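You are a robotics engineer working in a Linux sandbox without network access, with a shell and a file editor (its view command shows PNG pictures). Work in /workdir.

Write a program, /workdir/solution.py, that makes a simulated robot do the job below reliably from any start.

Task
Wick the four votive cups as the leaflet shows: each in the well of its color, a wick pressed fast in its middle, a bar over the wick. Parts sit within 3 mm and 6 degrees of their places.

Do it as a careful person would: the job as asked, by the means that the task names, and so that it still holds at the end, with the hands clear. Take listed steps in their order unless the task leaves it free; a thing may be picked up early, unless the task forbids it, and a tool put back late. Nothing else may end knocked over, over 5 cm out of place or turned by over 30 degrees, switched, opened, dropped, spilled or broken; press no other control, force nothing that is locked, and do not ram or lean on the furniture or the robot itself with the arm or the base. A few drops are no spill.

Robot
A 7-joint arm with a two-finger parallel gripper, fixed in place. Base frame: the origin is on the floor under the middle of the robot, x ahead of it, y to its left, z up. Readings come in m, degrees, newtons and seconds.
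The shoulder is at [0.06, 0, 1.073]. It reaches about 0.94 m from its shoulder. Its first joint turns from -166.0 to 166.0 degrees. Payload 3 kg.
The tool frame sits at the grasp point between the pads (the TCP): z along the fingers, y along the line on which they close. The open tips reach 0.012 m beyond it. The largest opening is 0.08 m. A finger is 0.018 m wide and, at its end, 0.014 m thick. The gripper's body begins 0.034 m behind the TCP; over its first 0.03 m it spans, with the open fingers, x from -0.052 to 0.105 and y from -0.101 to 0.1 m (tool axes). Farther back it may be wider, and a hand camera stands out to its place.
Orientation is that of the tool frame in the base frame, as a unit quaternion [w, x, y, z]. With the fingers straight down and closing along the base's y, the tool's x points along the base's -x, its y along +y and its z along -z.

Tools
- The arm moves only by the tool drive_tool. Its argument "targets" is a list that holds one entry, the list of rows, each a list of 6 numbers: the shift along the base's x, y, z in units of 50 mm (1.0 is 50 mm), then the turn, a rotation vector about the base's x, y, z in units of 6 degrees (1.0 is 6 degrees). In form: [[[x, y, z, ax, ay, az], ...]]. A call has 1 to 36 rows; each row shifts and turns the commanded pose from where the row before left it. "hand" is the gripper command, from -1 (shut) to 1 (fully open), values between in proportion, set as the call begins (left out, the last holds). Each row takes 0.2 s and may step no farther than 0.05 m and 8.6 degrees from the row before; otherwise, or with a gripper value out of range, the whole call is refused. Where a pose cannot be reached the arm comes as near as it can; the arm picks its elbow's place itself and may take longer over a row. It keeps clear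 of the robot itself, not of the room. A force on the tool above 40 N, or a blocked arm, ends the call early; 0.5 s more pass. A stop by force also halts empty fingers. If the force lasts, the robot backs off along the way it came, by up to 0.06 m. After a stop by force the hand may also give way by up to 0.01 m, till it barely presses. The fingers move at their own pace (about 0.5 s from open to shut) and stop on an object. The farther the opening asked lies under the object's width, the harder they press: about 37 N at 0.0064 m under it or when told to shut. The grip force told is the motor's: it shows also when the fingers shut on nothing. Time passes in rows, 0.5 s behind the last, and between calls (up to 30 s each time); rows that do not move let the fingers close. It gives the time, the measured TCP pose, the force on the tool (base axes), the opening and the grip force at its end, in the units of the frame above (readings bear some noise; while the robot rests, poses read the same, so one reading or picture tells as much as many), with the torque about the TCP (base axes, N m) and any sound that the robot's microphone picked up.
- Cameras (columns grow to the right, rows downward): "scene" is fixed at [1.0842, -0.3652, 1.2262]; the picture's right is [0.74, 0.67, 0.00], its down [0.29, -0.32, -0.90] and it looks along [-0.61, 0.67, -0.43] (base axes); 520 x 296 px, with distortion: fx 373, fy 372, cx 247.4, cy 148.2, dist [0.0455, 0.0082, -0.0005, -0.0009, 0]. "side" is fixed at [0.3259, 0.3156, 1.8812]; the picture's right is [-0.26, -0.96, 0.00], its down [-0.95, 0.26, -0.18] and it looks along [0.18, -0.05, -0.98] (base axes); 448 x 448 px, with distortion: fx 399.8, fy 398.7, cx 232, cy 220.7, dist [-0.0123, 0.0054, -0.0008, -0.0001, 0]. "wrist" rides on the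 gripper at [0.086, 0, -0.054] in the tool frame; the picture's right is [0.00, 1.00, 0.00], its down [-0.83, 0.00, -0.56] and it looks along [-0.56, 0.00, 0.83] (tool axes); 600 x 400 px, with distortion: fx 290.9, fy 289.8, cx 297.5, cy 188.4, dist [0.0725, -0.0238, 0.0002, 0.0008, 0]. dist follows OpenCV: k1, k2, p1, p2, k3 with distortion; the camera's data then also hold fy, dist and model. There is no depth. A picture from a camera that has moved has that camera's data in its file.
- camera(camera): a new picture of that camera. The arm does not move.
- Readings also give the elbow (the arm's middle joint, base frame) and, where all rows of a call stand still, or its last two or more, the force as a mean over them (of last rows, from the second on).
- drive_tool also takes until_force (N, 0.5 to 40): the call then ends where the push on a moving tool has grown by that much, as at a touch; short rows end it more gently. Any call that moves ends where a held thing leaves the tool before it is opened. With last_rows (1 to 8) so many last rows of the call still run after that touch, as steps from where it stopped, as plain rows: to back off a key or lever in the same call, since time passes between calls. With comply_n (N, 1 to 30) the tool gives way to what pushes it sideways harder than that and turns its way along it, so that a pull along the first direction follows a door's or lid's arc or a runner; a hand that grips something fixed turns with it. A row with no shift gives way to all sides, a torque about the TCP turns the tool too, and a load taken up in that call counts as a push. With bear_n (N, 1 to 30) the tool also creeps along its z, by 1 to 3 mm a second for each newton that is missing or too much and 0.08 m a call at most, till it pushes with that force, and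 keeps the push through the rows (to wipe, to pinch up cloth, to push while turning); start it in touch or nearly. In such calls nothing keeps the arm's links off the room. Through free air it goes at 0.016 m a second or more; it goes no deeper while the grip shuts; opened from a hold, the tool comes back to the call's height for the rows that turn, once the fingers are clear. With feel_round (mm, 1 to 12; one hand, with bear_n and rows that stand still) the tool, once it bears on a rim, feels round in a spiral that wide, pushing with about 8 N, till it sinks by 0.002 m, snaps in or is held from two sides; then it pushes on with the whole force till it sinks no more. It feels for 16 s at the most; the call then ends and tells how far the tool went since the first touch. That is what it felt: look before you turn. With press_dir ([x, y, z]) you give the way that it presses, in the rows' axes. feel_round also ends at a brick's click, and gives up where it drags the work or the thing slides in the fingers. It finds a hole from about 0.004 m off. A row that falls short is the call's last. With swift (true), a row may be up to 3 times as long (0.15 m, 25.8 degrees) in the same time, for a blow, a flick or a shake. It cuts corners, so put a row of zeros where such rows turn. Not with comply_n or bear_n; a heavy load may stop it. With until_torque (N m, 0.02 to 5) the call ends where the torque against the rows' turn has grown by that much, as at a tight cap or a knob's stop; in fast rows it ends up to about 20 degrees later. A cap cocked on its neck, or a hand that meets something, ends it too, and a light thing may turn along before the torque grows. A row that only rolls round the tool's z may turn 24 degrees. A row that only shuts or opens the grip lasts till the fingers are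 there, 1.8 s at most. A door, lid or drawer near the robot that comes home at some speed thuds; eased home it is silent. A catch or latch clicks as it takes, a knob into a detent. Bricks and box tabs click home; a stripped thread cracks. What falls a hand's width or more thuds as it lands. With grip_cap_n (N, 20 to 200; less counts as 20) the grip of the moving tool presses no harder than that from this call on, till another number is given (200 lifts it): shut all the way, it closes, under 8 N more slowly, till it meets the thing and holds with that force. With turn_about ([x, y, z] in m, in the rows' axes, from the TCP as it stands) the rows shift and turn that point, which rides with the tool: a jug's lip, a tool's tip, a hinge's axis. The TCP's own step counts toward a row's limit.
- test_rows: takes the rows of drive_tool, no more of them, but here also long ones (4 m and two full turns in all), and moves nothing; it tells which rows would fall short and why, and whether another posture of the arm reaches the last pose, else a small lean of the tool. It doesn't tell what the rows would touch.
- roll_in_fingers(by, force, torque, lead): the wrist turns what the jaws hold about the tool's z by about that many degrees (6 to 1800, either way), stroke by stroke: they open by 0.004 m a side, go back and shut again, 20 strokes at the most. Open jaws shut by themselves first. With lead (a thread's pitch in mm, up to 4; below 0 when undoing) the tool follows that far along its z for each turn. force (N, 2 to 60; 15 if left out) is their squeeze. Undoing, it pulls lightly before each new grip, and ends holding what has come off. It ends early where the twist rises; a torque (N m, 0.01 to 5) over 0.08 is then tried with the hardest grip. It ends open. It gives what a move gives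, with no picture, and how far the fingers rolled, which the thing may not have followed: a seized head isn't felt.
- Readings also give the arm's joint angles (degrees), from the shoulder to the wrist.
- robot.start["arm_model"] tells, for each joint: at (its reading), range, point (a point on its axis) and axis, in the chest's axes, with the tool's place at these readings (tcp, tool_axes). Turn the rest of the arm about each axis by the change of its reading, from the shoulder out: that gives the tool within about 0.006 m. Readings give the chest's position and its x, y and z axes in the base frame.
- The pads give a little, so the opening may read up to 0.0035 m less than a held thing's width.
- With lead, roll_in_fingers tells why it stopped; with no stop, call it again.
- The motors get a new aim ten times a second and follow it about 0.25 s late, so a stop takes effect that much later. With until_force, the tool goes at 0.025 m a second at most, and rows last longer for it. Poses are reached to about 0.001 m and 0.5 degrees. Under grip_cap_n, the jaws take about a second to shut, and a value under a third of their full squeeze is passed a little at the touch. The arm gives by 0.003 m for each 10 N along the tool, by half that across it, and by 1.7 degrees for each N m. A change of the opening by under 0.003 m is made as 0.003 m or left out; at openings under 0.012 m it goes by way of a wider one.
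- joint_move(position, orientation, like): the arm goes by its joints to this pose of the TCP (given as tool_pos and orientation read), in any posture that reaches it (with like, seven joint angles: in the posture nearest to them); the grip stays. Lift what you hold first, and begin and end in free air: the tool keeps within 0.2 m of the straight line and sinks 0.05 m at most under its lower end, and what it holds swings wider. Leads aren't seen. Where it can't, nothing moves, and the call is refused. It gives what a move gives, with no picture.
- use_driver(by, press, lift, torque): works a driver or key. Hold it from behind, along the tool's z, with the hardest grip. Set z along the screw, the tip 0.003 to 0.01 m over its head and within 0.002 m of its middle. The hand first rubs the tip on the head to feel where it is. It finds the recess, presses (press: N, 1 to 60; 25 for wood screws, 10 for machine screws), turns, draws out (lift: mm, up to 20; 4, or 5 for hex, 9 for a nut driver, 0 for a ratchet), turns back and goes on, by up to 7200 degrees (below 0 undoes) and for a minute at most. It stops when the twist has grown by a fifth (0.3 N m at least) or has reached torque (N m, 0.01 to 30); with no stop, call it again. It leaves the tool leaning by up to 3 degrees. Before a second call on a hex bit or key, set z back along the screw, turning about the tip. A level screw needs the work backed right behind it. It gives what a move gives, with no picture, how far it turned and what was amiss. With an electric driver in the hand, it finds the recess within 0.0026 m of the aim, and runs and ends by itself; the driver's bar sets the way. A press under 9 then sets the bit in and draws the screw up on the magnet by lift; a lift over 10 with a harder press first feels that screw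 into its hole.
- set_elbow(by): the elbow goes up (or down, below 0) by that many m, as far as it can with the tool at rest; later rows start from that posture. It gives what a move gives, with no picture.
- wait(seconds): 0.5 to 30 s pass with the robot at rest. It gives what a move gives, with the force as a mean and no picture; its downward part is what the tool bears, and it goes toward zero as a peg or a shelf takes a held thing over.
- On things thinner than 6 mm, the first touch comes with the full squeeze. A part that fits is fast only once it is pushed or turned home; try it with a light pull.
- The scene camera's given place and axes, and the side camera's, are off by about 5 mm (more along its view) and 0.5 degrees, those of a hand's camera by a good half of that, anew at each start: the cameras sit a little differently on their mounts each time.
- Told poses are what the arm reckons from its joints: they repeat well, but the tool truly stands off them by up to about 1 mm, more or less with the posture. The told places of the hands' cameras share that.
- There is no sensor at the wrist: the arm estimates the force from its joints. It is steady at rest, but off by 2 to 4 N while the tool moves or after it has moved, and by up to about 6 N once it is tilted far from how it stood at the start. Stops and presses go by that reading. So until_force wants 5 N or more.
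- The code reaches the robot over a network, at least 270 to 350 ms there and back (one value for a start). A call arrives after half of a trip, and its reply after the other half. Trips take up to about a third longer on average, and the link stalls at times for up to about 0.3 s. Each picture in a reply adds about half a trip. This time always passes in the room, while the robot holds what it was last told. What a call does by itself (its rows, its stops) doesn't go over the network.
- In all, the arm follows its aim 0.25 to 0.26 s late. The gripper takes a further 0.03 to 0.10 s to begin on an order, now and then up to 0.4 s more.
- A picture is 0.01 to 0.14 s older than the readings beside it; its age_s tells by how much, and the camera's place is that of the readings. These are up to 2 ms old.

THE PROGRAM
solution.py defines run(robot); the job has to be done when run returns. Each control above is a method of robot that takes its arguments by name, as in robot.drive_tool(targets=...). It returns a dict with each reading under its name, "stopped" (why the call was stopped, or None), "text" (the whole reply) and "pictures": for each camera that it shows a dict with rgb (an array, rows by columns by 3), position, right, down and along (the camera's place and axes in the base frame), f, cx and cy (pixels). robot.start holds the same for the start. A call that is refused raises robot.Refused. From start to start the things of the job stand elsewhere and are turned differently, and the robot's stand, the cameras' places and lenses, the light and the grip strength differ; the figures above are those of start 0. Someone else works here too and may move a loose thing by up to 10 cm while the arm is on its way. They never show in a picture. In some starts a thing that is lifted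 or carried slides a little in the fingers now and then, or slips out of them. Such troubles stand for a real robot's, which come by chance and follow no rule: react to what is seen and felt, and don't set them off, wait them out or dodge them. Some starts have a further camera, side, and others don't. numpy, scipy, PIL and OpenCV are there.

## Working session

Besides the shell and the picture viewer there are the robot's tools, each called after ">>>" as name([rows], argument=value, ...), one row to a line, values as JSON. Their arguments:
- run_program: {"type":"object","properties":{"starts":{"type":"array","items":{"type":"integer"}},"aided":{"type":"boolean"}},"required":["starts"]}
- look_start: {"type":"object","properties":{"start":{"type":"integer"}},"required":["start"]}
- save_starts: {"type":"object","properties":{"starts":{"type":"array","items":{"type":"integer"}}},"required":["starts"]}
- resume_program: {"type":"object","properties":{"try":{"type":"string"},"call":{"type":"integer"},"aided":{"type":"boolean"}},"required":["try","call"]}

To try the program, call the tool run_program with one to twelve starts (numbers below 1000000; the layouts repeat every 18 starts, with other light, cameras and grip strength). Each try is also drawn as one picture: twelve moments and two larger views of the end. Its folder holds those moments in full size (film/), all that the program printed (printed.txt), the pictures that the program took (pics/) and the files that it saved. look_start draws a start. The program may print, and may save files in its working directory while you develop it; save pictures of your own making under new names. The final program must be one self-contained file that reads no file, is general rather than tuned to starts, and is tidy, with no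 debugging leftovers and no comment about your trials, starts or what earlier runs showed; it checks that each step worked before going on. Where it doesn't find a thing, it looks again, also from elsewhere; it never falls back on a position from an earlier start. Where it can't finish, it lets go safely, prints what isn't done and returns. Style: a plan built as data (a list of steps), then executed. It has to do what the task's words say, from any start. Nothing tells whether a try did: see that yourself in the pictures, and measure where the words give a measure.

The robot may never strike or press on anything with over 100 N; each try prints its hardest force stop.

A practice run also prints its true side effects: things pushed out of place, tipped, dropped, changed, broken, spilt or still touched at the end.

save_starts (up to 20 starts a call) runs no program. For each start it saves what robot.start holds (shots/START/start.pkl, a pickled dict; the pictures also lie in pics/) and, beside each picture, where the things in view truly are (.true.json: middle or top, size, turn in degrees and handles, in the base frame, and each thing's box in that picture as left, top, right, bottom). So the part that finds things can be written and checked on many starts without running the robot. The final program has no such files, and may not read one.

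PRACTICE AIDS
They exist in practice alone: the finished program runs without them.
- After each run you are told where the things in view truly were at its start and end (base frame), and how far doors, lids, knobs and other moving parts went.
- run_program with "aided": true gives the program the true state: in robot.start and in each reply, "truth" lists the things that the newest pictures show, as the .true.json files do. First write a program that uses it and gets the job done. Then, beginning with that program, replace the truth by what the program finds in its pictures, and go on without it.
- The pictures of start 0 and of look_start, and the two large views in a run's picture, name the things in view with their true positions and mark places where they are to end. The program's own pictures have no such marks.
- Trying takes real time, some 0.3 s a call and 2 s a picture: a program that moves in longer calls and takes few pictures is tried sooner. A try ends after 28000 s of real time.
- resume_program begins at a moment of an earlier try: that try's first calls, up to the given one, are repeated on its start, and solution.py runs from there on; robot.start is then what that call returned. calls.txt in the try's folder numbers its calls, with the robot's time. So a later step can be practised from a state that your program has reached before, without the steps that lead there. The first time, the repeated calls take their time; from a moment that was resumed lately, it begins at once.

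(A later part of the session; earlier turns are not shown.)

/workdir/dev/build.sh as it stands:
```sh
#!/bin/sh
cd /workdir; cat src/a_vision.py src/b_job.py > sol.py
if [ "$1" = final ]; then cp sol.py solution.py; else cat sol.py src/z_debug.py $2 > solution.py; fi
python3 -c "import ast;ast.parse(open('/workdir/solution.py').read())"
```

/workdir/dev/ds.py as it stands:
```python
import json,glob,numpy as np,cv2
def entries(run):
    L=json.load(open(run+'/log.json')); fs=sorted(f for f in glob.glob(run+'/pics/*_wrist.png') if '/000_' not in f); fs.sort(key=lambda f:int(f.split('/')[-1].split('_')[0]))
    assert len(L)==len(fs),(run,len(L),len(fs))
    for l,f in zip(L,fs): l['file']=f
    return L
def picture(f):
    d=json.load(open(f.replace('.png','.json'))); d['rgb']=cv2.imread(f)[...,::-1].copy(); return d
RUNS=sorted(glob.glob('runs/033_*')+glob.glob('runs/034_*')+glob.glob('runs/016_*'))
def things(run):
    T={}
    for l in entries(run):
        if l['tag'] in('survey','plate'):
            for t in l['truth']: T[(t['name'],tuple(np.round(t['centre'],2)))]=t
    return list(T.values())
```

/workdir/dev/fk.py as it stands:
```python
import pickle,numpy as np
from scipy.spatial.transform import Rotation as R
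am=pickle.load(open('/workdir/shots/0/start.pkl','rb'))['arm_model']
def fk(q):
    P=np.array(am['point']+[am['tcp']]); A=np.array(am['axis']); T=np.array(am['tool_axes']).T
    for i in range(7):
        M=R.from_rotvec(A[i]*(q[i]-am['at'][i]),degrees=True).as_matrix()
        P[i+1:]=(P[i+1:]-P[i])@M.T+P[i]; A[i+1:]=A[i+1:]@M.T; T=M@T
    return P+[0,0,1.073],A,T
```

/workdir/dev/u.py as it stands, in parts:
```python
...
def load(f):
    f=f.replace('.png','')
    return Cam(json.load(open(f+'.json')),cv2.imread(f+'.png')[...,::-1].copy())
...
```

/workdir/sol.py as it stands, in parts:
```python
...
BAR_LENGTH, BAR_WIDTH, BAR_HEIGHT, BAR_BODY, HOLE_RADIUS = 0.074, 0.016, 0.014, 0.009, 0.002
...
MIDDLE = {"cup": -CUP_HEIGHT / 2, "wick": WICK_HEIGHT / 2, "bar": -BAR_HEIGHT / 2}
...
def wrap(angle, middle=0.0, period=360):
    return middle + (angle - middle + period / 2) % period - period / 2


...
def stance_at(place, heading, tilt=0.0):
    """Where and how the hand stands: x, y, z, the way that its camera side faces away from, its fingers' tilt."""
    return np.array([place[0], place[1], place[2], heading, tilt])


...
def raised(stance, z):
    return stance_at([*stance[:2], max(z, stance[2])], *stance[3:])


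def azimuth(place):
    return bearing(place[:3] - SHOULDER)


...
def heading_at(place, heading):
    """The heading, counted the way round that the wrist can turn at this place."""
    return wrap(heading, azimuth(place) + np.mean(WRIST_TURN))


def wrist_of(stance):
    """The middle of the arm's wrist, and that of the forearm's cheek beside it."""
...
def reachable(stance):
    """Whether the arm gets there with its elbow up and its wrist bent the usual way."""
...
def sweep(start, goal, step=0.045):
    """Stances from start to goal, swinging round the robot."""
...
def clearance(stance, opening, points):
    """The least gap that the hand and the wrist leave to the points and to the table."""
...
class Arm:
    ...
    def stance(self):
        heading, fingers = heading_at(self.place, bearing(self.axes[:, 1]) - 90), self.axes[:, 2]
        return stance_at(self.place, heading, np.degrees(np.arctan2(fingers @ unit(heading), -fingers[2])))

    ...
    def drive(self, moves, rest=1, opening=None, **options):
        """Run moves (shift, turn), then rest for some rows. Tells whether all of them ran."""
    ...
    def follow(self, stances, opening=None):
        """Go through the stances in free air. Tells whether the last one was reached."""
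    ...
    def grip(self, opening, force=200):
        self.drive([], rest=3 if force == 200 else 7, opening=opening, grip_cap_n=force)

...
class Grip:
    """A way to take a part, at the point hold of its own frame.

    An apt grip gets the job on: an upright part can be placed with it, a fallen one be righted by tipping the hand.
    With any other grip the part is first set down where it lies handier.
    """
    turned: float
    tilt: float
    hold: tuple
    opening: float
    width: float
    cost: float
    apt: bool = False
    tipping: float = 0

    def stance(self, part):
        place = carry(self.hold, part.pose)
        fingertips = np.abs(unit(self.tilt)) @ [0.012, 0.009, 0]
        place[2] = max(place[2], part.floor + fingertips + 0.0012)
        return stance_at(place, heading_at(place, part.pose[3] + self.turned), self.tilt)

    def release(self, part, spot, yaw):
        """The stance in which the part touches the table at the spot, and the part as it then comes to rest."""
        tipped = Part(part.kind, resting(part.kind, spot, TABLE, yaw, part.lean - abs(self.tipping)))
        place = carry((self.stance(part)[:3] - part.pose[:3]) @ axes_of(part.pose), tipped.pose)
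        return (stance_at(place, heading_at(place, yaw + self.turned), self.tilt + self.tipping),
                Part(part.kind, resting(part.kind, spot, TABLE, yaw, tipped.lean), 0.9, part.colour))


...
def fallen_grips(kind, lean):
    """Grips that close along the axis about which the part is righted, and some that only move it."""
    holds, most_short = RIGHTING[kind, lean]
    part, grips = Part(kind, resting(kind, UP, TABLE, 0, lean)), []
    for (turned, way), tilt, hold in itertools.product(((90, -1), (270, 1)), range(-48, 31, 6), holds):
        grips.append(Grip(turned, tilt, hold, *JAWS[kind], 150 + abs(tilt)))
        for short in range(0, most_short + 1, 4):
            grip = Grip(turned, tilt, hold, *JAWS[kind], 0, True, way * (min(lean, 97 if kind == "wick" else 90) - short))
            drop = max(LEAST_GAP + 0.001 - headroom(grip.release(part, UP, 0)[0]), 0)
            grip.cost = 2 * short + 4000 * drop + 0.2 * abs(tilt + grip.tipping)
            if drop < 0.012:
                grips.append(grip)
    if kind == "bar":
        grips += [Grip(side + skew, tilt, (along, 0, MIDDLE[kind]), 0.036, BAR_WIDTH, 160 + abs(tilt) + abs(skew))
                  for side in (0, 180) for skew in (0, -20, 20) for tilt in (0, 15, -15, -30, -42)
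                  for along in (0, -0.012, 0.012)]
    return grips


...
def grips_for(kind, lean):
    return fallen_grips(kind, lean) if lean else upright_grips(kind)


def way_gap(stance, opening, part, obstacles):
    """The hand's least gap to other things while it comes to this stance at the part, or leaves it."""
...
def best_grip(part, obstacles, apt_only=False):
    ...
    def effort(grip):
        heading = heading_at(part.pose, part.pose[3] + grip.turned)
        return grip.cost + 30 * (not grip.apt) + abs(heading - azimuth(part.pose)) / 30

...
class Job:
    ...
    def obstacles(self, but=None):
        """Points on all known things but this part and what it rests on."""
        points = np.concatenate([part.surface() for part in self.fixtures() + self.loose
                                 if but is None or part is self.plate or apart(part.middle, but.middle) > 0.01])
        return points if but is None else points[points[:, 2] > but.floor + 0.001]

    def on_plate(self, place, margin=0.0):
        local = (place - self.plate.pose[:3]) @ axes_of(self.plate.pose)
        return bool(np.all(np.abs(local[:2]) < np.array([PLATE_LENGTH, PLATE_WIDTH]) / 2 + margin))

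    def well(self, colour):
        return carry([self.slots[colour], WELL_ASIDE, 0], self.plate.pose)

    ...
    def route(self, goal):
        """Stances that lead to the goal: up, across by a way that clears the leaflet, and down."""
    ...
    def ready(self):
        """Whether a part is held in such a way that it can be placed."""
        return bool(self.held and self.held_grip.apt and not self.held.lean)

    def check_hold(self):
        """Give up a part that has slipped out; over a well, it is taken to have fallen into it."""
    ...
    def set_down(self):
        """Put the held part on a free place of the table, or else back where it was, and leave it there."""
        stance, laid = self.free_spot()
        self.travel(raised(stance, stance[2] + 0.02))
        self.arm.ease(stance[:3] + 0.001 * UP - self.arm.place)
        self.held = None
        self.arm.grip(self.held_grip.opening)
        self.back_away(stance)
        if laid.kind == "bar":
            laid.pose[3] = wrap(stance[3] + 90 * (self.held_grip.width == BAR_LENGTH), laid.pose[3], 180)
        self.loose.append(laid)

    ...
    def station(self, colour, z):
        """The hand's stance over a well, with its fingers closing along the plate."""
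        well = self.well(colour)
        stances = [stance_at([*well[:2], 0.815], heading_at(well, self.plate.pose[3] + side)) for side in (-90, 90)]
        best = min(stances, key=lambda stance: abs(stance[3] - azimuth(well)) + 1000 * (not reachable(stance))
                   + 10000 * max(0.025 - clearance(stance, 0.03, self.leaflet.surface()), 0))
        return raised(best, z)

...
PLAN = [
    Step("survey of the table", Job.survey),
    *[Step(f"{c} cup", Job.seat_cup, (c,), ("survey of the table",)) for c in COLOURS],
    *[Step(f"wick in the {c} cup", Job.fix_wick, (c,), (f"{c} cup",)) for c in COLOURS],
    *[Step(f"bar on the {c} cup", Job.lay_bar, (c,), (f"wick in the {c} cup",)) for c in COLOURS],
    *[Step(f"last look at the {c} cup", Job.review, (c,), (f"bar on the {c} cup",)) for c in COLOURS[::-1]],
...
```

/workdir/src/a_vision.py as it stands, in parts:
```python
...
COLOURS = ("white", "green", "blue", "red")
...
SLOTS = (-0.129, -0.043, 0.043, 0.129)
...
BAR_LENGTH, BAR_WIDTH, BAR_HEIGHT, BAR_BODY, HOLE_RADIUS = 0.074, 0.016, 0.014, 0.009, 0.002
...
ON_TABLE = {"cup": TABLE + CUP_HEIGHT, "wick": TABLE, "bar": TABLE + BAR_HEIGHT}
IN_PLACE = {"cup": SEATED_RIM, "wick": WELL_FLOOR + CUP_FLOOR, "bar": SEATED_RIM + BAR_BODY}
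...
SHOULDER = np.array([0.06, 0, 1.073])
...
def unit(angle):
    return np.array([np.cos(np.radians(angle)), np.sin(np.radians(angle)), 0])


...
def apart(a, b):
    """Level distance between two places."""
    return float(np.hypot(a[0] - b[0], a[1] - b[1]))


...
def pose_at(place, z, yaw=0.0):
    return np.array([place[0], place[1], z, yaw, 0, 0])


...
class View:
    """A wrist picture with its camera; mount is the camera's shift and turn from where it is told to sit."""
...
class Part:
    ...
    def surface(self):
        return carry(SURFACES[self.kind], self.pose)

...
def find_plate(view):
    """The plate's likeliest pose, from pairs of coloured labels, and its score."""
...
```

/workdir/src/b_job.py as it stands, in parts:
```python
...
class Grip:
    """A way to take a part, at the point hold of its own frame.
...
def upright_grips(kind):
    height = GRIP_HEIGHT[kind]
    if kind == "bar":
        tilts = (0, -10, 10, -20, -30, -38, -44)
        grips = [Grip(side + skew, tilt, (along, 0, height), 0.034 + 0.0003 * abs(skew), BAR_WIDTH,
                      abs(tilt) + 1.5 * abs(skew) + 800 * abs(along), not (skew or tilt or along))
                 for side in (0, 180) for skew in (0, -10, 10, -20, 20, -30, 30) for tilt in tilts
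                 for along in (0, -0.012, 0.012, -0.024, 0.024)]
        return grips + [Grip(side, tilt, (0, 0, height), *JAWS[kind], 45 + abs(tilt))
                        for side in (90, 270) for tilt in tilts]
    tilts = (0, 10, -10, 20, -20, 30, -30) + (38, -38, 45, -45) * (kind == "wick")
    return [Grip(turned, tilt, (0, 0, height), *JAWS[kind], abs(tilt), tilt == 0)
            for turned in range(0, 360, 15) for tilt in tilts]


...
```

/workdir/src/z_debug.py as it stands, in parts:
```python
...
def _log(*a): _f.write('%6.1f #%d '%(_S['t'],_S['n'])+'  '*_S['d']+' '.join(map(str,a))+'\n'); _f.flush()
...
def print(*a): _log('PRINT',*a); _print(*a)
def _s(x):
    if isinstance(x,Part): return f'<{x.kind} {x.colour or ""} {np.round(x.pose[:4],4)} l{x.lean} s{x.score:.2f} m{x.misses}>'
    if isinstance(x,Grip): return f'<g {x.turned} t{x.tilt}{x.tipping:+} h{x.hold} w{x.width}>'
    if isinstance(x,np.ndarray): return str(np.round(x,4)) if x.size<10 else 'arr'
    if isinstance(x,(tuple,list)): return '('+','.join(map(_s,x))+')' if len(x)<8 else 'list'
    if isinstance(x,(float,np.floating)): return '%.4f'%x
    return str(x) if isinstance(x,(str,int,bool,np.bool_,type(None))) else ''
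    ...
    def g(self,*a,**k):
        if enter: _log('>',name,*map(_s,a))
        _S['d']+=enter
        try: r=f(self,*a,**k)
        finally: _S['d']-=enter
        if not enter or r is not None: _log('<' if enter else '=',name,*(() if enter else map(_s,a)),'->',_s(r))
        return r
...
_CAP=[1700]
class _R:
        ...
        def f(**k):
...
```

```bash
cd /workdir && cat > dev/t21.py <<'E'
import sys,time; sys.path[:0]=['dev','.']
from ds import *; from sol import *
np.set_printoptions(precision=3,suppress=True,linewidth=200)
for r in ('runs/033_start41','runs/033_start36','runs/033_start40'):
    T=things(r)
    class R: start={}
    j=Job(R)
    tl=[t for t in T if 'leaf' in t['name']][0]
    j.leaflet=Part('leaflet',pose_at(np.array(tl['centre'])-0.0965*unit(tl['yaw']+90),0.74,tl['yaw']))
    E=[l for l in entries(r) if l['tag'] in('survey',)]; V=[View(picture(l['file']),np.zeros(6),l['opening']) for l in E]
    pl,s=max((find_plate(v) for v in V),key=lambda f:f[1]); j.plate=Part('plate',pl); j.slots=dict(zip(COLOURS,SLOTS))
    P=[]
    for t in T:
        for k in('cup','wick','bar'):
            if k in t['name'] and not any(apart(t['centre'],p.pose)<0.01 for p in P) and t['size'][2]<0.08 and max(t['size'])<0.09:
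                P.append(Part(k,pose_at(t['centre'],ON_TABLE[k],t['yaw']),1.0,next((c for c in COLOURS if c in t['name']),None)))
    b=max((p for p in P if p.kind=='bar'),key=lambda p:apart(p.pose,SHOULDER)); print(r,b.pose,azimuth(b.pose),'plate',pl,'leaflet',j.leaflet.pose)
    for stage in('start','cups','wicks'):
        j.loose=[p for p in P if p.kind in {'start':'cup wick bar','cups':'wick bar','wicks':'bar'}[stage]]
        for c in COLOURS:
            for k in {'start':[],'cups':['cup'],'wicks':['cup','wick']}[stage]: j.placed[c][k]=Part(k,pose_at(j.well(c),IN_PLACE[k]))
        ob=j.obstacles(b); G=sorted(((way_gap(g.stance(b),g.opening,b,ob),g) for g in grips_for('bar',0)),key=lambda x:-x[0])
        print('  ',stage,[(round(x*1000),g.turned,g.tilt,g.hold[0],round((np.linalg.norm(ob[:,None]-wrist_of(g.stance(b)),axis=-1).min()-0.065)*1000)) for x,g in G[:5]])
    print('   reachable',[(g.turned,g.tilt,g.hold[0],round((np.linalg.norm(ob[:,None]-wrist_of(g.stance(b)),axis=-1).min()-0.065)*1000),round(1000*clearance(g.stance(b),g.opening,j.leaflet.surface()))) for g in grips_for('bar',0) if way_gap(g.stance(b),g.opening,b,np.zeros((0,3)))>0.004][:25])
E
python3 dev/t21.py | cut -c1-900
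```

```text
runs/033_start41 [  0.473   0.764   0.754 -55.      0.      0.   ] 61.6054120345002 plate [   0.165    0.589    0.76  -165.642    0.       0.   ] leaflet [0.17  0.812 0.74  9.    0.    0.   ]
   start [(0, 0, 0, 0, 91), (0, 0, 0, -0.012, 91), (0, 0, 0, 0.012, 92), (0, 0, 0, -0.024, 92), (0, 0, 0, 0.024, 91)]
   cups [(0, 0, 0, 0, 91), (0, 0, 0, -0.012, 91), (0, 0, 0, 0.012, 92), (0, 0, 0, -0.024, 92), (0, 0, 0, 0.024, 91)]
   wicks [(0, 0, 0, 0, 127), (0, 0, 0, -0.012, 129), (0, 0, 0, 0.012, 124), (0, 0, 0, -0.024, 131), (0, 0, 0, 0.024, 123)]
   reachable [(270, -38, 0, -32, 14), (270, -44, 0, -54, 8)]
runs/033_start36 [  0.862   0.343   0.754 164.      0.      0.   ] 23.155465593662157 plate [ 0.601  0.404  0.76  94.259  0.     0.   ] leaflet [  0.76    0.543   0.74  -44.      0.      0.   ]
   start [(0, 0, 0, 0, 94), (0, 0, 0, -0.012, 95), (0, 0, 0, 0.012, 93), (0, 0, 0, -0.024, 96), (0, 0, 0, 0.024, 94)]
   cups [(0, 0, 0, 0, 94), (0, 0, 0, -0.012, 95), (0, 0, 0, 0.012, 93), (0, 0, 0, -0.024, 96), (0, 0, 0, 0.024, 94)]
   wicks [(14, 30, -30, 0.012, 19), (11, 30, -30, 0.024, 11), (10, 20, -30, 0.012, 13), (5, 20, -30, 0.024, 5), (4, 10, -30, 0.024, 4)]
   reachable [(0, -38, 0.012, -13, 14), (0, -38, 0.024, -22, 14), (0, -44, 0.012, -29, 8), (0, -44, 0.024, -40, 8), (-10, -44, 0.024, -27, 8), (10, -30, 0.024, 4, 11), (10, -38, 0, -7, 11), (10, -38, 0.012, -17, 14), (10, -38, 0.024, -26, 14), (10, -44, 0, -28, 8), (10, -44, 0.012, -32, 8), (10, -44, 0.024, -37, 8), (20, -30, 0.012, 13, 10), (20, -30, 0.024, 5, 12), (20, -38, 0, -6, 14), (20, -38, 0.012, -14, 14), (20, -38, 0.024, -24, 14), (20, -44, 0, -27, 8), (20, -44, -0.012, -19, 8), (20, -44, 0.012, -32, 8), (20, -44, 0.024, -36, 8), (30, -30, 0.012, 19, 14), (30, -30, 0.024, 11, 18), (30, -38, 0, 1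, 14), (30, -38, 0.012, -8, 14)]
runs/033_start40 [ 0.389  0.724  0.754 25.     0.     0.   ] 65.56200793987759 plate [0.009 0.646 0.76  0.358 0.    0.   ] leaflet [ 0.249  0.778  0.74  -2.     0.     0.   ]
   start [(0, 0, 0, 0, 100), (0, 0, 0, -0.012, 101), (0, 0, 0, 0.012, 99), (0, 0, 0, -0.024, 104), (0, 0, 0, 0.024, 99)]
   cups [(0, 0, 0, 0, 100), (0, 0, 0, -0.012, 101), (0, 0, 0, 0.012, 99), (0, 0, 0, -0.024, 104), (0, 0, 0, 0.024, 99)]
   wicks [(8, 190, -44, -0.024, 23), (3, 180, -44, -0.024, 22), (3, 200, -38, -0.012, 41), (3, 190, -44, -0.012, 23), (1, 30, 10, -0.024, 98)]
   reachable [(0, 0, -0.012, 131, 0), (0, 0, -0.024, 124, 0), (0, 10, 0, 102, 0), (0, 10, -0.012, 95, 0), (0, 10, 0.012, 110, 0), (0, 10, -0.024, 89, 0), (0, 10, 0.024, 118, 0), (-10, 0, -0.012, 131, 0), (-10, 0, -0.024, 124, 0), (-10, 10, 0, 102, 0), (-10, 10, -0.012, 94, 0), (-10, 10, 0.012, 109, 0), (-10, 10, -0.024, 88, 0), (10, 0, -0.012, 131, 0), (10, 0, -0.024, 124, 0), (10, 10, 0, 104, 0), (10, 10, -0.012, 97, 0), (10, 10, 0.012, 112, 0), (10, 10, -0.024, 91, 0), (10, 10, 0.024, 120, 0), (-20, 0, -0.012, 131, 0), (-20, 0, -0.024, 124, 0), (-20, 10, 0, 102, 0), (-20, 10, -0.012, 95, 0), (-20, 10, 0.012, 109, 0)]
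```

```bash
cd /workdir && for d in runs/*start{5,23,41,59,77,95,113}; do [ -f $d/out.txt ] && echo $d $(grep -c pick_up $d/out.txt) && grep -h "pick_up <bar" $d/out.txt | cut -c1-150; done 2>/dev/null; cat > dev/t22.py <<'E'
import sys,glob,json; sys.path[:0]=['dev','.']
from fk import *; from sol import *
np.set_printoptions(precision=3,suppress=True,linewidth=200)
seen=set()
for f in sorted(glob.glob('runs/0[34]*/log.json')):
    for l in json.load(open(f)):
        if 'joint angles' not in l or l['tool_pos'][2]>0.83: continue
        class R: start=l
        s=Arm(R).stance
        if abs(s[4])>15 and abs(s[4])<80:
            k=tuple(np.round(s[:2],1))+(round(s[4]),)
            if k in seen: continue
            seen.add(k); P,A,T=fk(l['joint angles']); W=wrist_of(s)
            print(f[5:-9],'r%.2f'%apart(s,SHOULDER),'turn %d tilt %d'%(s[3]-azimuth(s),s[4]),'true',P[5],P[5]+0.07*A[5],'model-true',(W[0]-P[5])*1000,(W[1]-P[5]-0.07*A[5])*1000)
E
python3 dev/t22.py | head -30
```

```text
runs/033_start41 0
runs/035_start59 10
 491.8 #300   = pick_up <bar  [  0.5178   0.4586   0.754  109.6485] s0.92 m0> <g 0 t0 a0 w0.016> -> True
 531.3 #325   = pick_up <bar  [ 0.414   0.5008  0.754  89.4073] s0.88 m0> <g 0 t0 a0 w0.016> -> True
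 572.9 #351   = pick_up <bar  [  0.4673   0.553    0.754  113.6572] s0.95 m0> <g 0 t0 a0 w0.016> -> True
runs/037_start77 4
runs/042_start113 9
035_start58 r0.76 turn 147 tilt -44 true [0.295 0.564 0.956] [0.273 0.516 0.911] model-true [-52.005 -29.119 -53.762] [-85.655  25.516 -50.243]
035_start58 r0.78 turn 148 tilt -44 true [0.313 0.576 0.929] [0.288 0.529 0.883] model-true [-50.455 -26.388 -51.005] [-81.435  25.92  -46.51 ]
035_start68 r0.88 turn 8 tilt 37 true [0.506 0.524 0.916] [0.446 0.559 0.916] model-true [-16.957   9.973   4.133] [-9.281 19.523 13.253]
037_start72 r0.84 turn 138 tilt -37 true [0.661 0.312 0.941] [0.612 0.338 0.899] model-true [-21.469  17.418 -15.55 ] [ -8.643  37.796 -10.42 ]
037_start72 r0.85 turn 139 tilt -37 true [0.676 0.309 0.91 ] [0.63  0.341 0.868] model-true [-15.974  13.503 -10.497] [-5.516 28.821 -6.126]
037_start85 r0.82 turn 127 tilt -20 true [0.295 0.655 0.996] [0.229 0.661 0.974] model-true [-15.855   2.499  -1.565] [-14.014  14.896   0.155]
038_start80 r0.87 turn 7 tilt 29 true [0.333 0.63  0.942] [0.267 0.653 0.946] model-true [-7.287  1.049  3.493] [-5.103  6.032  6.427]
```

```bash
cd /workdir && tail -n 12 runs/035_start59/out.txt | cut -c1-250; cat runs/035_start59/printed.txt; python3 - <<'E'
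import sys; sys.path[:0]=['dev','.']
from ds import *; from sol import *
np.set_printoptions(precision=3,suppress=True,linewidth=200)
for t in things('runs/033_start41'): print(t['name'],t['centre'],t.get('yaw'),t.get('size'))
b=Part('bar',pose_at([0.473,0.764],0.754,-55))
for g in grips_for('bar',0):
    if reachable(g.stance(b)): print(g.turned,g.tilt,g.hold,wrist_of(g.stance(b)).ravel(),way_gap(g.stance(b),g.opening,b,np.zeros((0,3))))
E
```

```text
 582.1 #357     m cup q0.88 d [ 0.4  0.1 -0.1  0.  -0.1 -0. ] tool [ -0.4 -40.6  67.7] err [-0.5 -1.1 -0.1] tilt 0
 582.1 #357   < wick_offset -> [-0.0005 -0.0002  0.    ]
 585.2 #359   > line_up  0.0004
 585.2 #360     m bar q0.93 d [-0.4 -1.3  1.3  0.  -0.3  0.4] tool [0.8 0.1 4.3] err [-0.3 -0.8  0.7] tilt 0
 585.2 #360     m cup q0.93 d [ 0.3  0.3 -0.2  0.   0.  -0. ] tool [-0.1 -0.7 57.1] err [-0.6 -0.8 -0.2] tilt 0
 587.0 #362     m bar q0.95 d [-0.1 -1.   1.5 -0.  -0.4  0.3] tool [0.6 0.1 4.3] err [ 0.1 -0.9  0.5] tilt 0
 587.0 #362     m cup q0.92 d [ 0.5  0.1 -0.3  0.  -0.  -0. ] tool [ 0.8 -0.3 57.1] err [-0.3 -1.  -0.3] tilt 0
 588.7 #363   < line_up -> [  0.1261   0.5651   0.8565 104.6847  -0.4029   0.3189]
 596.3 #366   > inspect blue
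 598.9 #368     m plate q0.93 d [ 0.2 -0.3 -0.1 -0.   0.   0. ] tool [-12.3 -43.4 124.1] err [-0.2 -1.   0.6] tilt 0
 603.7 #370 PRINT Not done: red cup, wick in the red cup, bar on the red cup
 603.7 #370 end
red cup: the plate has moved
red cup: the plate has moved
red cup: the plate has moved
red cup: the plate has moved
Not done: red cup, wick in the red cup, bar on the red cup
pouring plate [0.165, 0.588, 0.75] -165.0 [0.35, 0.11, 0.02]
white votive cup [-0.24, 0.633, 0.766] 113.0 [0.056, 0.056, 0.052]
votive wick [0.309, 0.722, 0.777] -15.0 [0.02, 0.02, 0.075]
centering bar [0.415, 0.501, 0.747] 90.0 [0.074, 0.016, 0.014]
green votive cup [-0.125, 0.729, 0.766] -5.0 [0.056, 0.056, 0.052]
votive wick [0.408, 0.68, 0.777] 7.0 [0.02, 0.02, 0.075]
centering bar [0.473, 0.764, 0.747] -55.0 [0.074, 0.016, 0.014]
blue votive cup [-0.301, 0.519, 0.766] 59.0 [0.056, 0.056, 0.052]
votive wick [0.408, 0.642, 0.777] -3.0 [0.02, 0.02, 0.075]
centering bar [0.468, 0.554, 0.747] -66.0 [0.074, 0.016, 0.014]
red votive cup [-0.085, 0.543, 0.766] -170.0 [0.056, 0.056, 0.052]
votive wick [0.456, 0.656, 0.777] -35.0 [0.02, 0.02, 0.075]
centering bar [0.518, 0.459, 0.747] 110.0 [0.074, 0.016, 0.014]
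leaflet [0.155, 0.907, 0.873] 9.0 [0.42, 0.193, 0.265]
sealed travel tin [-0.42, 0.54, 0.75] 0.0 [0.05, 0.05, 0.021]
match pack [-0.42, 0.65, 0.748] 0.0 [0.056, 0.036, 0.017]
blue mailer right inner wall [-0.533, 0.55, 0.741] None None
blue mailer right front ear [-0.604, 0.464, 0.741] None None
270 -38 (0, 0, 0.0055) [0.36  0.612 0.885 0.3   0.632 0.856] 0.014277968905694327
270 -44 (0, 0, 0.0055) [0.357 0.602 0.87  0.3   0.618 0.834] 0.007835317947646248
```

View /workdir/shots/5/pics/000_scene.png

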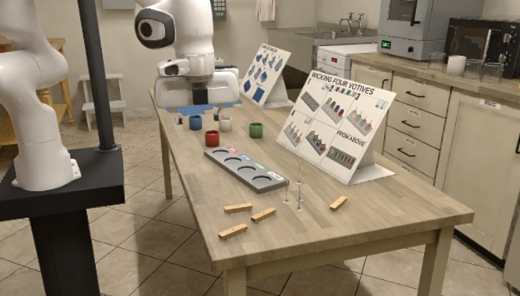

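```bash
cd /workdir && python3 - <<'E'
s=open('src/b_job.py').read()
def rep(a,b,n=1):
    global s
    assert s.count(a)==n,(a,s.count(a)); s=s.replace(a,b)
rep('''        tilts = (0, -10, 10, -20, -30, -38, -44)
        grips = [Grip(side + skew, tilt, (along, 0, height), 0.034 + 0.0003 * abs(skew), BAR_WIDTH,
                      abs(tilt) + 1.5 * abs(skew) + 800 * abs(along), not (skew or tilt or along))
                 for side in (0, 180) for skew in (0, -10, 10, -20, 20, -30, 30) for tilt in tilts
                 for along in (0, -0.012, 0.012, -0.024, 0.024)]
''','''        tilts = (0, -10, 10, -20, 18, -25, 24, -30, -38, -44)
        grips = [Grip(side + skew, tilt, (along, 0, height), 0.034 + 1.2e-5 * skew ** 2, BAR_WIDTH,
                      abs(tilt) + 1.5 * abs(skew) + 800 * abs(along), not (skew or tilt or along))
                 for side in (0, 180) for skew in (0, -10, 10, -20, 20, -30, 30, -40, 40, -50, 50) for tilt in tilts
                 for along in (0, -0.012, 0.012, -0.024, 0.024)]
''')
open('src/b_job.py','w').write(s)
E
sh dev/build.sh; timeout 560 python3 dev/t11.py | cut -c1-330 | grep -i "bar\|FAIL"
```

```text
1 12 1s plate r0.51 cup r0.81 t10 turn30 a0 gap39; bar r0.62 t0 turn180 a0 gap8
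3 12 1s plate r0.71 bar r0.79 t0 turn0 a-0.012 gap53
0 12 4s plate r0.68 bar r0.62 t0 turn90 a0 gap40; bar r0.87 t-30 turn30 a0.012 gap14; [route bad []/75 gap 0.019 [  0.67    0.151   0.779 -54.155 -30.   ]]
4 12 6s plate r0.65 cup r0.63 t0 turn90 a0 gap8; bar r0.80 t18 turn40 a-0.012 gap14
5 12 3s plate r0.60 bar r0.87 t-30 turn-50 a0 gap23
6 12 3s plate r0.62 wick r0.80 t10 turn105 a0 gap28; bar r0.65 t0 turn90 a0 gap14
9 12 1s plate r0.61 cup r0.80 t10 turn165 a0 gap42; bar r0.46 t0 turn0 a0 gap10
7 12 3s plate r0.62 cup r0.81 t10 turn225 a0 gap34; bar r0.77 t-20 turn-20 a0 gap17
14 12 2s plate r0.57 wick r0.80 t10 turn30 a0 gap68; wick r0.89 t38 turn75 a0 gap29; bar r0.63 t0 turn180 a0 gap9
13 12 1s plate r0.61 cup r0.83 t-10 turn180 a0 gap62; bar r0.58 t0 turn0 a0 gap5
15 12 7s plate r0.61 wick r0.85 t20 turn45 a0 gap16; wick r0.86 t30 turn180 a0 gap31; bar r0.78 t-25 turn210 a0 gap16
```

```bash
cd /workdir && python3 - <<'E'
s=open('src/b_job.py').read()
def rep(a,b,n=1):
    global s
    assert s.count(a)==n,(a,s.count(a)); s=s.replace(a,b)
rep('''    tipping: float = 0

''','''    tipping: float = 0
    skew: float = 0

''')
rep('''        return stance_at(place, heading_at(place, part.pose[3] + self.turned), self.tilt)
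''','''        return stance_at(place, heading_at(place, part.pose[3] + self.turned + self.skew), self.tilt)
''')
rep('''    With any other grip the part is first set down where it lies handier.
''','''    With any other grip the part is first set down where it lies handier. A skew grip turns a bar as it closes.
''')
rep('''[Grip(side + skew, tilt, (along, 0, height), 0.034 + 1.2e-5 * skew ** 2, BAR_WIDTH,
                      abs(tilt) + 1.5 * abs(skew) + 800 * abs(along), not (skew or tilt or along))''',
'''[Grip(side, tilt, (along, 0, height), 0.034 + 1.2e-5 * skew ** 2, BAR_WIDTH,
                      abs(tilt) + 1.5 * abs(skew) + 800 * abs(along), not (skew or tilt or along), skew=skew)''')
rep('''Grip(side + skew, tilt, (along, 0, MIDDLE[kind]), 0.036, BAR_WIDTH, 160 + abs(tilt) + abs(skew))''',
'''Grip(side, tilt, (along, 0, MIDDLE[kind]), 0.04, BAR_WIDTH, 160 + abs(tilt) + abs(skew), skew=skew)''')
rep('''heading = heading_at(part.pose, part.pose[3] + grip.turned)''','''heading = heading_at(part.pose, part.pose[3] + grip.turned + grip.skew)''')
rep('''        if laid.kind == "bar":
            laid.pose[3] = wrap(stance[3] + 90 * (self.held_grip.width == BAR_LENGTH), laid.pose[3], 180)
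''','')
open('src/b_job.py','w').write(s)
s=open('src/z_debug.py').read()
s=s.replace("f'<g {x.turned} t","f'<g {x.turned}{x.skew:+} t")
open('src/z_debug.py','w').write(s)
E
cat > dev/drop.py <<'E'


# ---- bench: deliberately dropped parts, no pressing
_CAP[0]=1400
_rng=np.random.default_rng(int(_time.time()*1e6)%2**31); _N={'cup':0,'wick':0,'bar':0}
Job.make_fast=lambda self,c,f: None
PLAN[:]=[s for s in PLAN if 'last look' not in s.name]
_bring=Job.bring
def _drop(j,tag):
    a=j.arm; k=j.held.kind; a.drive([],rest=3,opening=0.08); _log('DROP',tag,k,_s(a.stance)); a.grip(0); j.check_hold()
def _bring2(self,c,z):
    k=self.held.kind; _N[k]+=1; a=self.arm
    if _N[k]==2:
        way=self.route(self.station(c,z)); way=[w for w in way if not self.on_plate(w[:3],0.07)][:int(_rng.uniform(6,14))] or way[:6]
        a.follow(way); s=raised(a.stance,0.9 if k!='cup' else 0.93)
        for t in _rng.permutation([-1,1]):
            e=stance_at(s,s[3],t*_rng.uniform(*{'cup':(55,70),'wick':(40,65),'bar':(40,65)}[k]))
            if all(map(reachable,sweep(s,e))) and clearance(e,0.08,self.obstacles())>0.02: a.follow(sweep(a.stance,s)+sweep(s,e)); break
        if k=='bar':
            a.drive([(np.zeros(3),unit(a.stance[3])*_rng.choice([-22,22]))])
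        _drop(self,'topple')
    _bring(self,c,z)
def _hover2(self,c,z):
    if self.held and _N[self.held.kind]==4 and self.ready():
        _N[self.held.kind]+=1; way=self.route(self.station(c,z)); d=_rng.uniform(0.01,0.07)
        self.arm.follow([w for i,w in enumerate(way) if i==0 or apart(w,self.well(c))>d]); _drop(self,'plate')
    return _hover(self,c,z)
_hover=Job.hover; Job.bring=_bring2; Job.hover=_hover2
E
sh dev/build.sh x dev/drop.py; timeout 500 python3 dev/t11.py | cut -c1-200 | grep "FAIL\|^5 "; python3 -m pyflakes sol.py 2>&1 | head
```

```text
5 12 2s plate r0.60 bar r0.87 t-30 turn0 a0 gap23
python3.13: No module named pyflakes
```

```bash
cd /workdir && ls && tail -n 80 solution.py && cat dev/drop.py
```

```text
dev
pics
runs
shots
sol.py
solution.py
src
start0
for _n in('survey','seat_cup','fix_wick','lay_bar','search','find_plate_again','set_down','approach','check_seat','press_and_pull','line_up','wick_offset'): _wrap(Job,_n,True)
for _n in('pick_up','free_spot','rests_otherwise'): _wrap(Job,_n)
_wrap(Arm,'regroup'); _wrap(Arm,'feel_in')
for _st in PLAN: _st.action=getattr(Job,_st.action.__name__)
def _near(kind,p):
    ts=[t for t in _S['truth'] or [] if kind.split()[-1].replace('rim','cup') in t['name']]
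    if not ts: return ''
    t=min(ts,key=lambda t:apart(t['centre'],p)); z=t['foot_top_z'][kind!='wick']
    return 'err %s tilt %s'%(np.round((p[:3]-[*t['centre'][:2],z])*1000,1),t['tilt'])
_measure=measure
def measure(kind,view,guess,spread,*a):
    p,q=_measure(kind,view,guess,spread,*a); guess=np.atleast_2d(guess)[0]
    if not _S.get('quiet'): _log('m',kind,'q%.2f'%q,'d',np.round((p-guess)*[1e3,1e3,1e3,1,1,1],1),'tool',np.round((p[:3]-view.tool)@view.tool_axes*1000,1) if apart(p,view.tool)<0.05 else '',_near(kind,p)); return p,q
_cal=calibrate
def calibrate(v,p):
    r=_cal(v,p); _log('calibrate',len(v),_s(r)); _json.dump(r[0].tolist(),open('mount.json','w')); return r
_ts=Job.take_stock
def _take(self,view):
    b=set(map(id,self.loose)); old=list(self.loose); _ts(self,view)
    new=[p for p in self.loose if id(p) not in b]; gone=[p for p in old if p not in self.loose]
    if new or gone: _log('stock +',*map(_s,new),'-',*map(_s,gone))
Job.take_stock=_take
_ld=Job.look_for_dropped
def _lfd(self,view,*k):
    old=list(self.loose); _S['quiet']=1; _ld(self,view,*k); _S['quiet']=0
    _log('dropped',*k,'+',*[_s(p)+_near(p.kind,p.middle) for p in self.loose if p not in old])
Job.look_for_dropped=_lfd
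class _Late(BaseException): pass
_CAP=[1700]
class _R:
    def __init__(s,r): s.r=r; s.start=r.start; s.Refused=r.Refused; s.last=r.start
    def __getattr__(s,n):
        def f(**k):
            if _S['t']>_CAP[0]: raise _Late()
            l=getattr(s.r,n)(**k); _S['n']+=1; _S['t']=l.get('time_s',_S['t'])
            if 'truth' in l and n=='camera': _S['truth']=l['truth']
            if n=='camera': _L.append(dict(tag='x',n=_S['n'],truth=l.get('truth'),**{q:s.last[q] for q in('time_s','tool_pos','orientation','opening','joint angles')})); _json.dump(_L,open('log.json','w'))
            elif 'tool_pos' in l: s.last=l
            if n=='drive_tool':
                _S['aim']=_S.get('aim',np.array(s.start['tool_pos']))+0.05*np.sum(k['targets'][0],0)[:3]; e=np.array(l['tool_pos'])-_S['aim']
                _A.append([_S['n'],*np.round(e*1000,1),*np.round(50*np.sum(k['targets'][0],0)[:3],1),len(k['targets'][0]),int(bool(l['stopped']) or 'short' in l['text']),l['force'][2]])
            if l.get('stopped') or n=='joint_move' or 'short' in l.get('text',''): _S['aim']=np.array(l['tool_pos'])
            odd=[x for x in l.get('text','').split('\n') if any(w in x for w in('heard','short','left','leav'))]
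            if l.get('stopped') or odd: _log('STOP',l.get('stopped'),odd,l.get('tool_pos'),l.get('force'),l.get('opening'),l.get('joint angles'))
            return l
        return f
_run=run
def run(robot):
    try: _run(_R(robot))
    except _Late: print('TIME CAP')
    except Exception: _log(_tb.format_exc()); _print(_tb.format_exc()[-600:])
    _log('end'); _json.dump(np.array(_A).tolist(),open('aim.json','w'))


# ---- bench: deliberately dropped parts, no pressing
_CAP[0]=1400
_rng=np.random.default_rng(int(_time.time()*1e6)%2**31); _N={'cup':0,'wick':0,'bar':0}
Job.make_fast=lambda self,c,f: None
PLAN[:]=[s for s in PLAN if 'last look' not in s.name]
_bring=Job.bring
def _drop(j,tag):
    a=j.arm; k=j.held.kind; a.drive([],rest=3,opening=0.08); _log('DROP',tag,k,_s(a.stance)); a.grip(0); j.check_hold()
def _bring2(self,c,z):
    k=self.held.kind; _N[k]+=1; a=self.arm
    if _N[k]==2:
        way=self.route(self.station(c,z)); way=[w for w in way if not self.on_plate(w[:3],0.07)][:int(_rng.uniform(6,14))] or way[:6]
        a.follow(way); s=raised(a.stance,0.9 if k!='cup' else 0.93)
        for t in _rng.permutation([-1,1]):
            e=stance_at(s,s[3],t*_rng.uniform(*{'cup':(55,70),'wick':(40,65),'bar':(40,65)}[k]))
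            if all(map(reachable,sweep(s,e))) and clearance(e,0.08,self.obstacles())>0.02: a.follow(sweep(a.stance,s)+sweep(s,e)); break
        if k=='bar':
            a.drive([(np.zeros(3),unit(a.stance[3])*_rng.choice([-22,22]))])
        _drop(self,'topple')
    _bring(self,c,z)
def _hover2(self,c,z):
    if self.held and _N[self.held.kind]==4 and self.ready():
        _N[self.held.kind]+=1; way=self.route(self.station(c,z)); d=_rng.uniform(0.01,0.07)
        self.arm.follow([w for i,w in enumerate(way) if i==0 or apart(w,self.well(c))>d]); _drop(self,'plate')
    return _hover(self,c,z)
_hover=Job.hover; Job.bring=_bring2; Job.hover=_hover2


# ---- bench: deliberately dropped parts, no pressing
_CAP[0]=1400
_rng=np.random.default_rng(int(_time.time()*1e6)%2**31); _N={'cup':0,'wick':0,'bar':0}
Job.make_fast=lambda self,c,f: None
PLAN[:]=[s for s in PLAN if 'last look' not in s.name]
_bring=Job.bring
def _drop(j,tag):
    a=j.arm; k=j.held.kind; a.drive([],rest=3,opening=0.08); _log('DROP',tag,k,_s(a.stance)); a.grip(0); j.check_hold()
def _bring2(self,c,z):
    k=self.held.kind; _N[k]+=1; a=self.arm
    if _N[k]==2:
        way=self.route(self.station(c,z)); way=[w for w in way if not self.on_plate(w[:3],0.07)][:int(_rng.uniform(6,14))] or way[:6]
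        a.follow(way); s=raised(a.stance,0.9 if k!='cup' else 0.93)
        for t in _rng.permutation([-1,1]):
            e=stance_at(s,s[3],t*_rng.uniform(*{'cup':(55,70),'wick':(40,65),'bar':(40,65)}[k]))
            if all(map(reachable,sweep(s,e))) and clearance(e,0.08,self.obstacles())>0.02: a.follow(sweep(a.stance,s)+sweep(s,e)); break
        if k=='bar':
            a.drive([(np.zeros(3),unit(a.stance[3])*_rng.choice([-22,22]))])
        _drop(self,'topple')
    _bring(self,c,z)
def _hover2(self,c,z):
    if self.held and _N[self.held.kind]==4 and self.ready():
        _N[self.held.kind]+=1; way=self.route(self.station(c,z)); d=_rng.uniform(0.01,0.07)
        self.arm.follow([w for i,w in enumerate(way) if i==0 or apart(w,self.well(c))>d]); _drop(self,'plate')
    return _hover(self,c,z)
_hover=Job.hover; Job.bring=_bring2; Job.hover=_hover2
```

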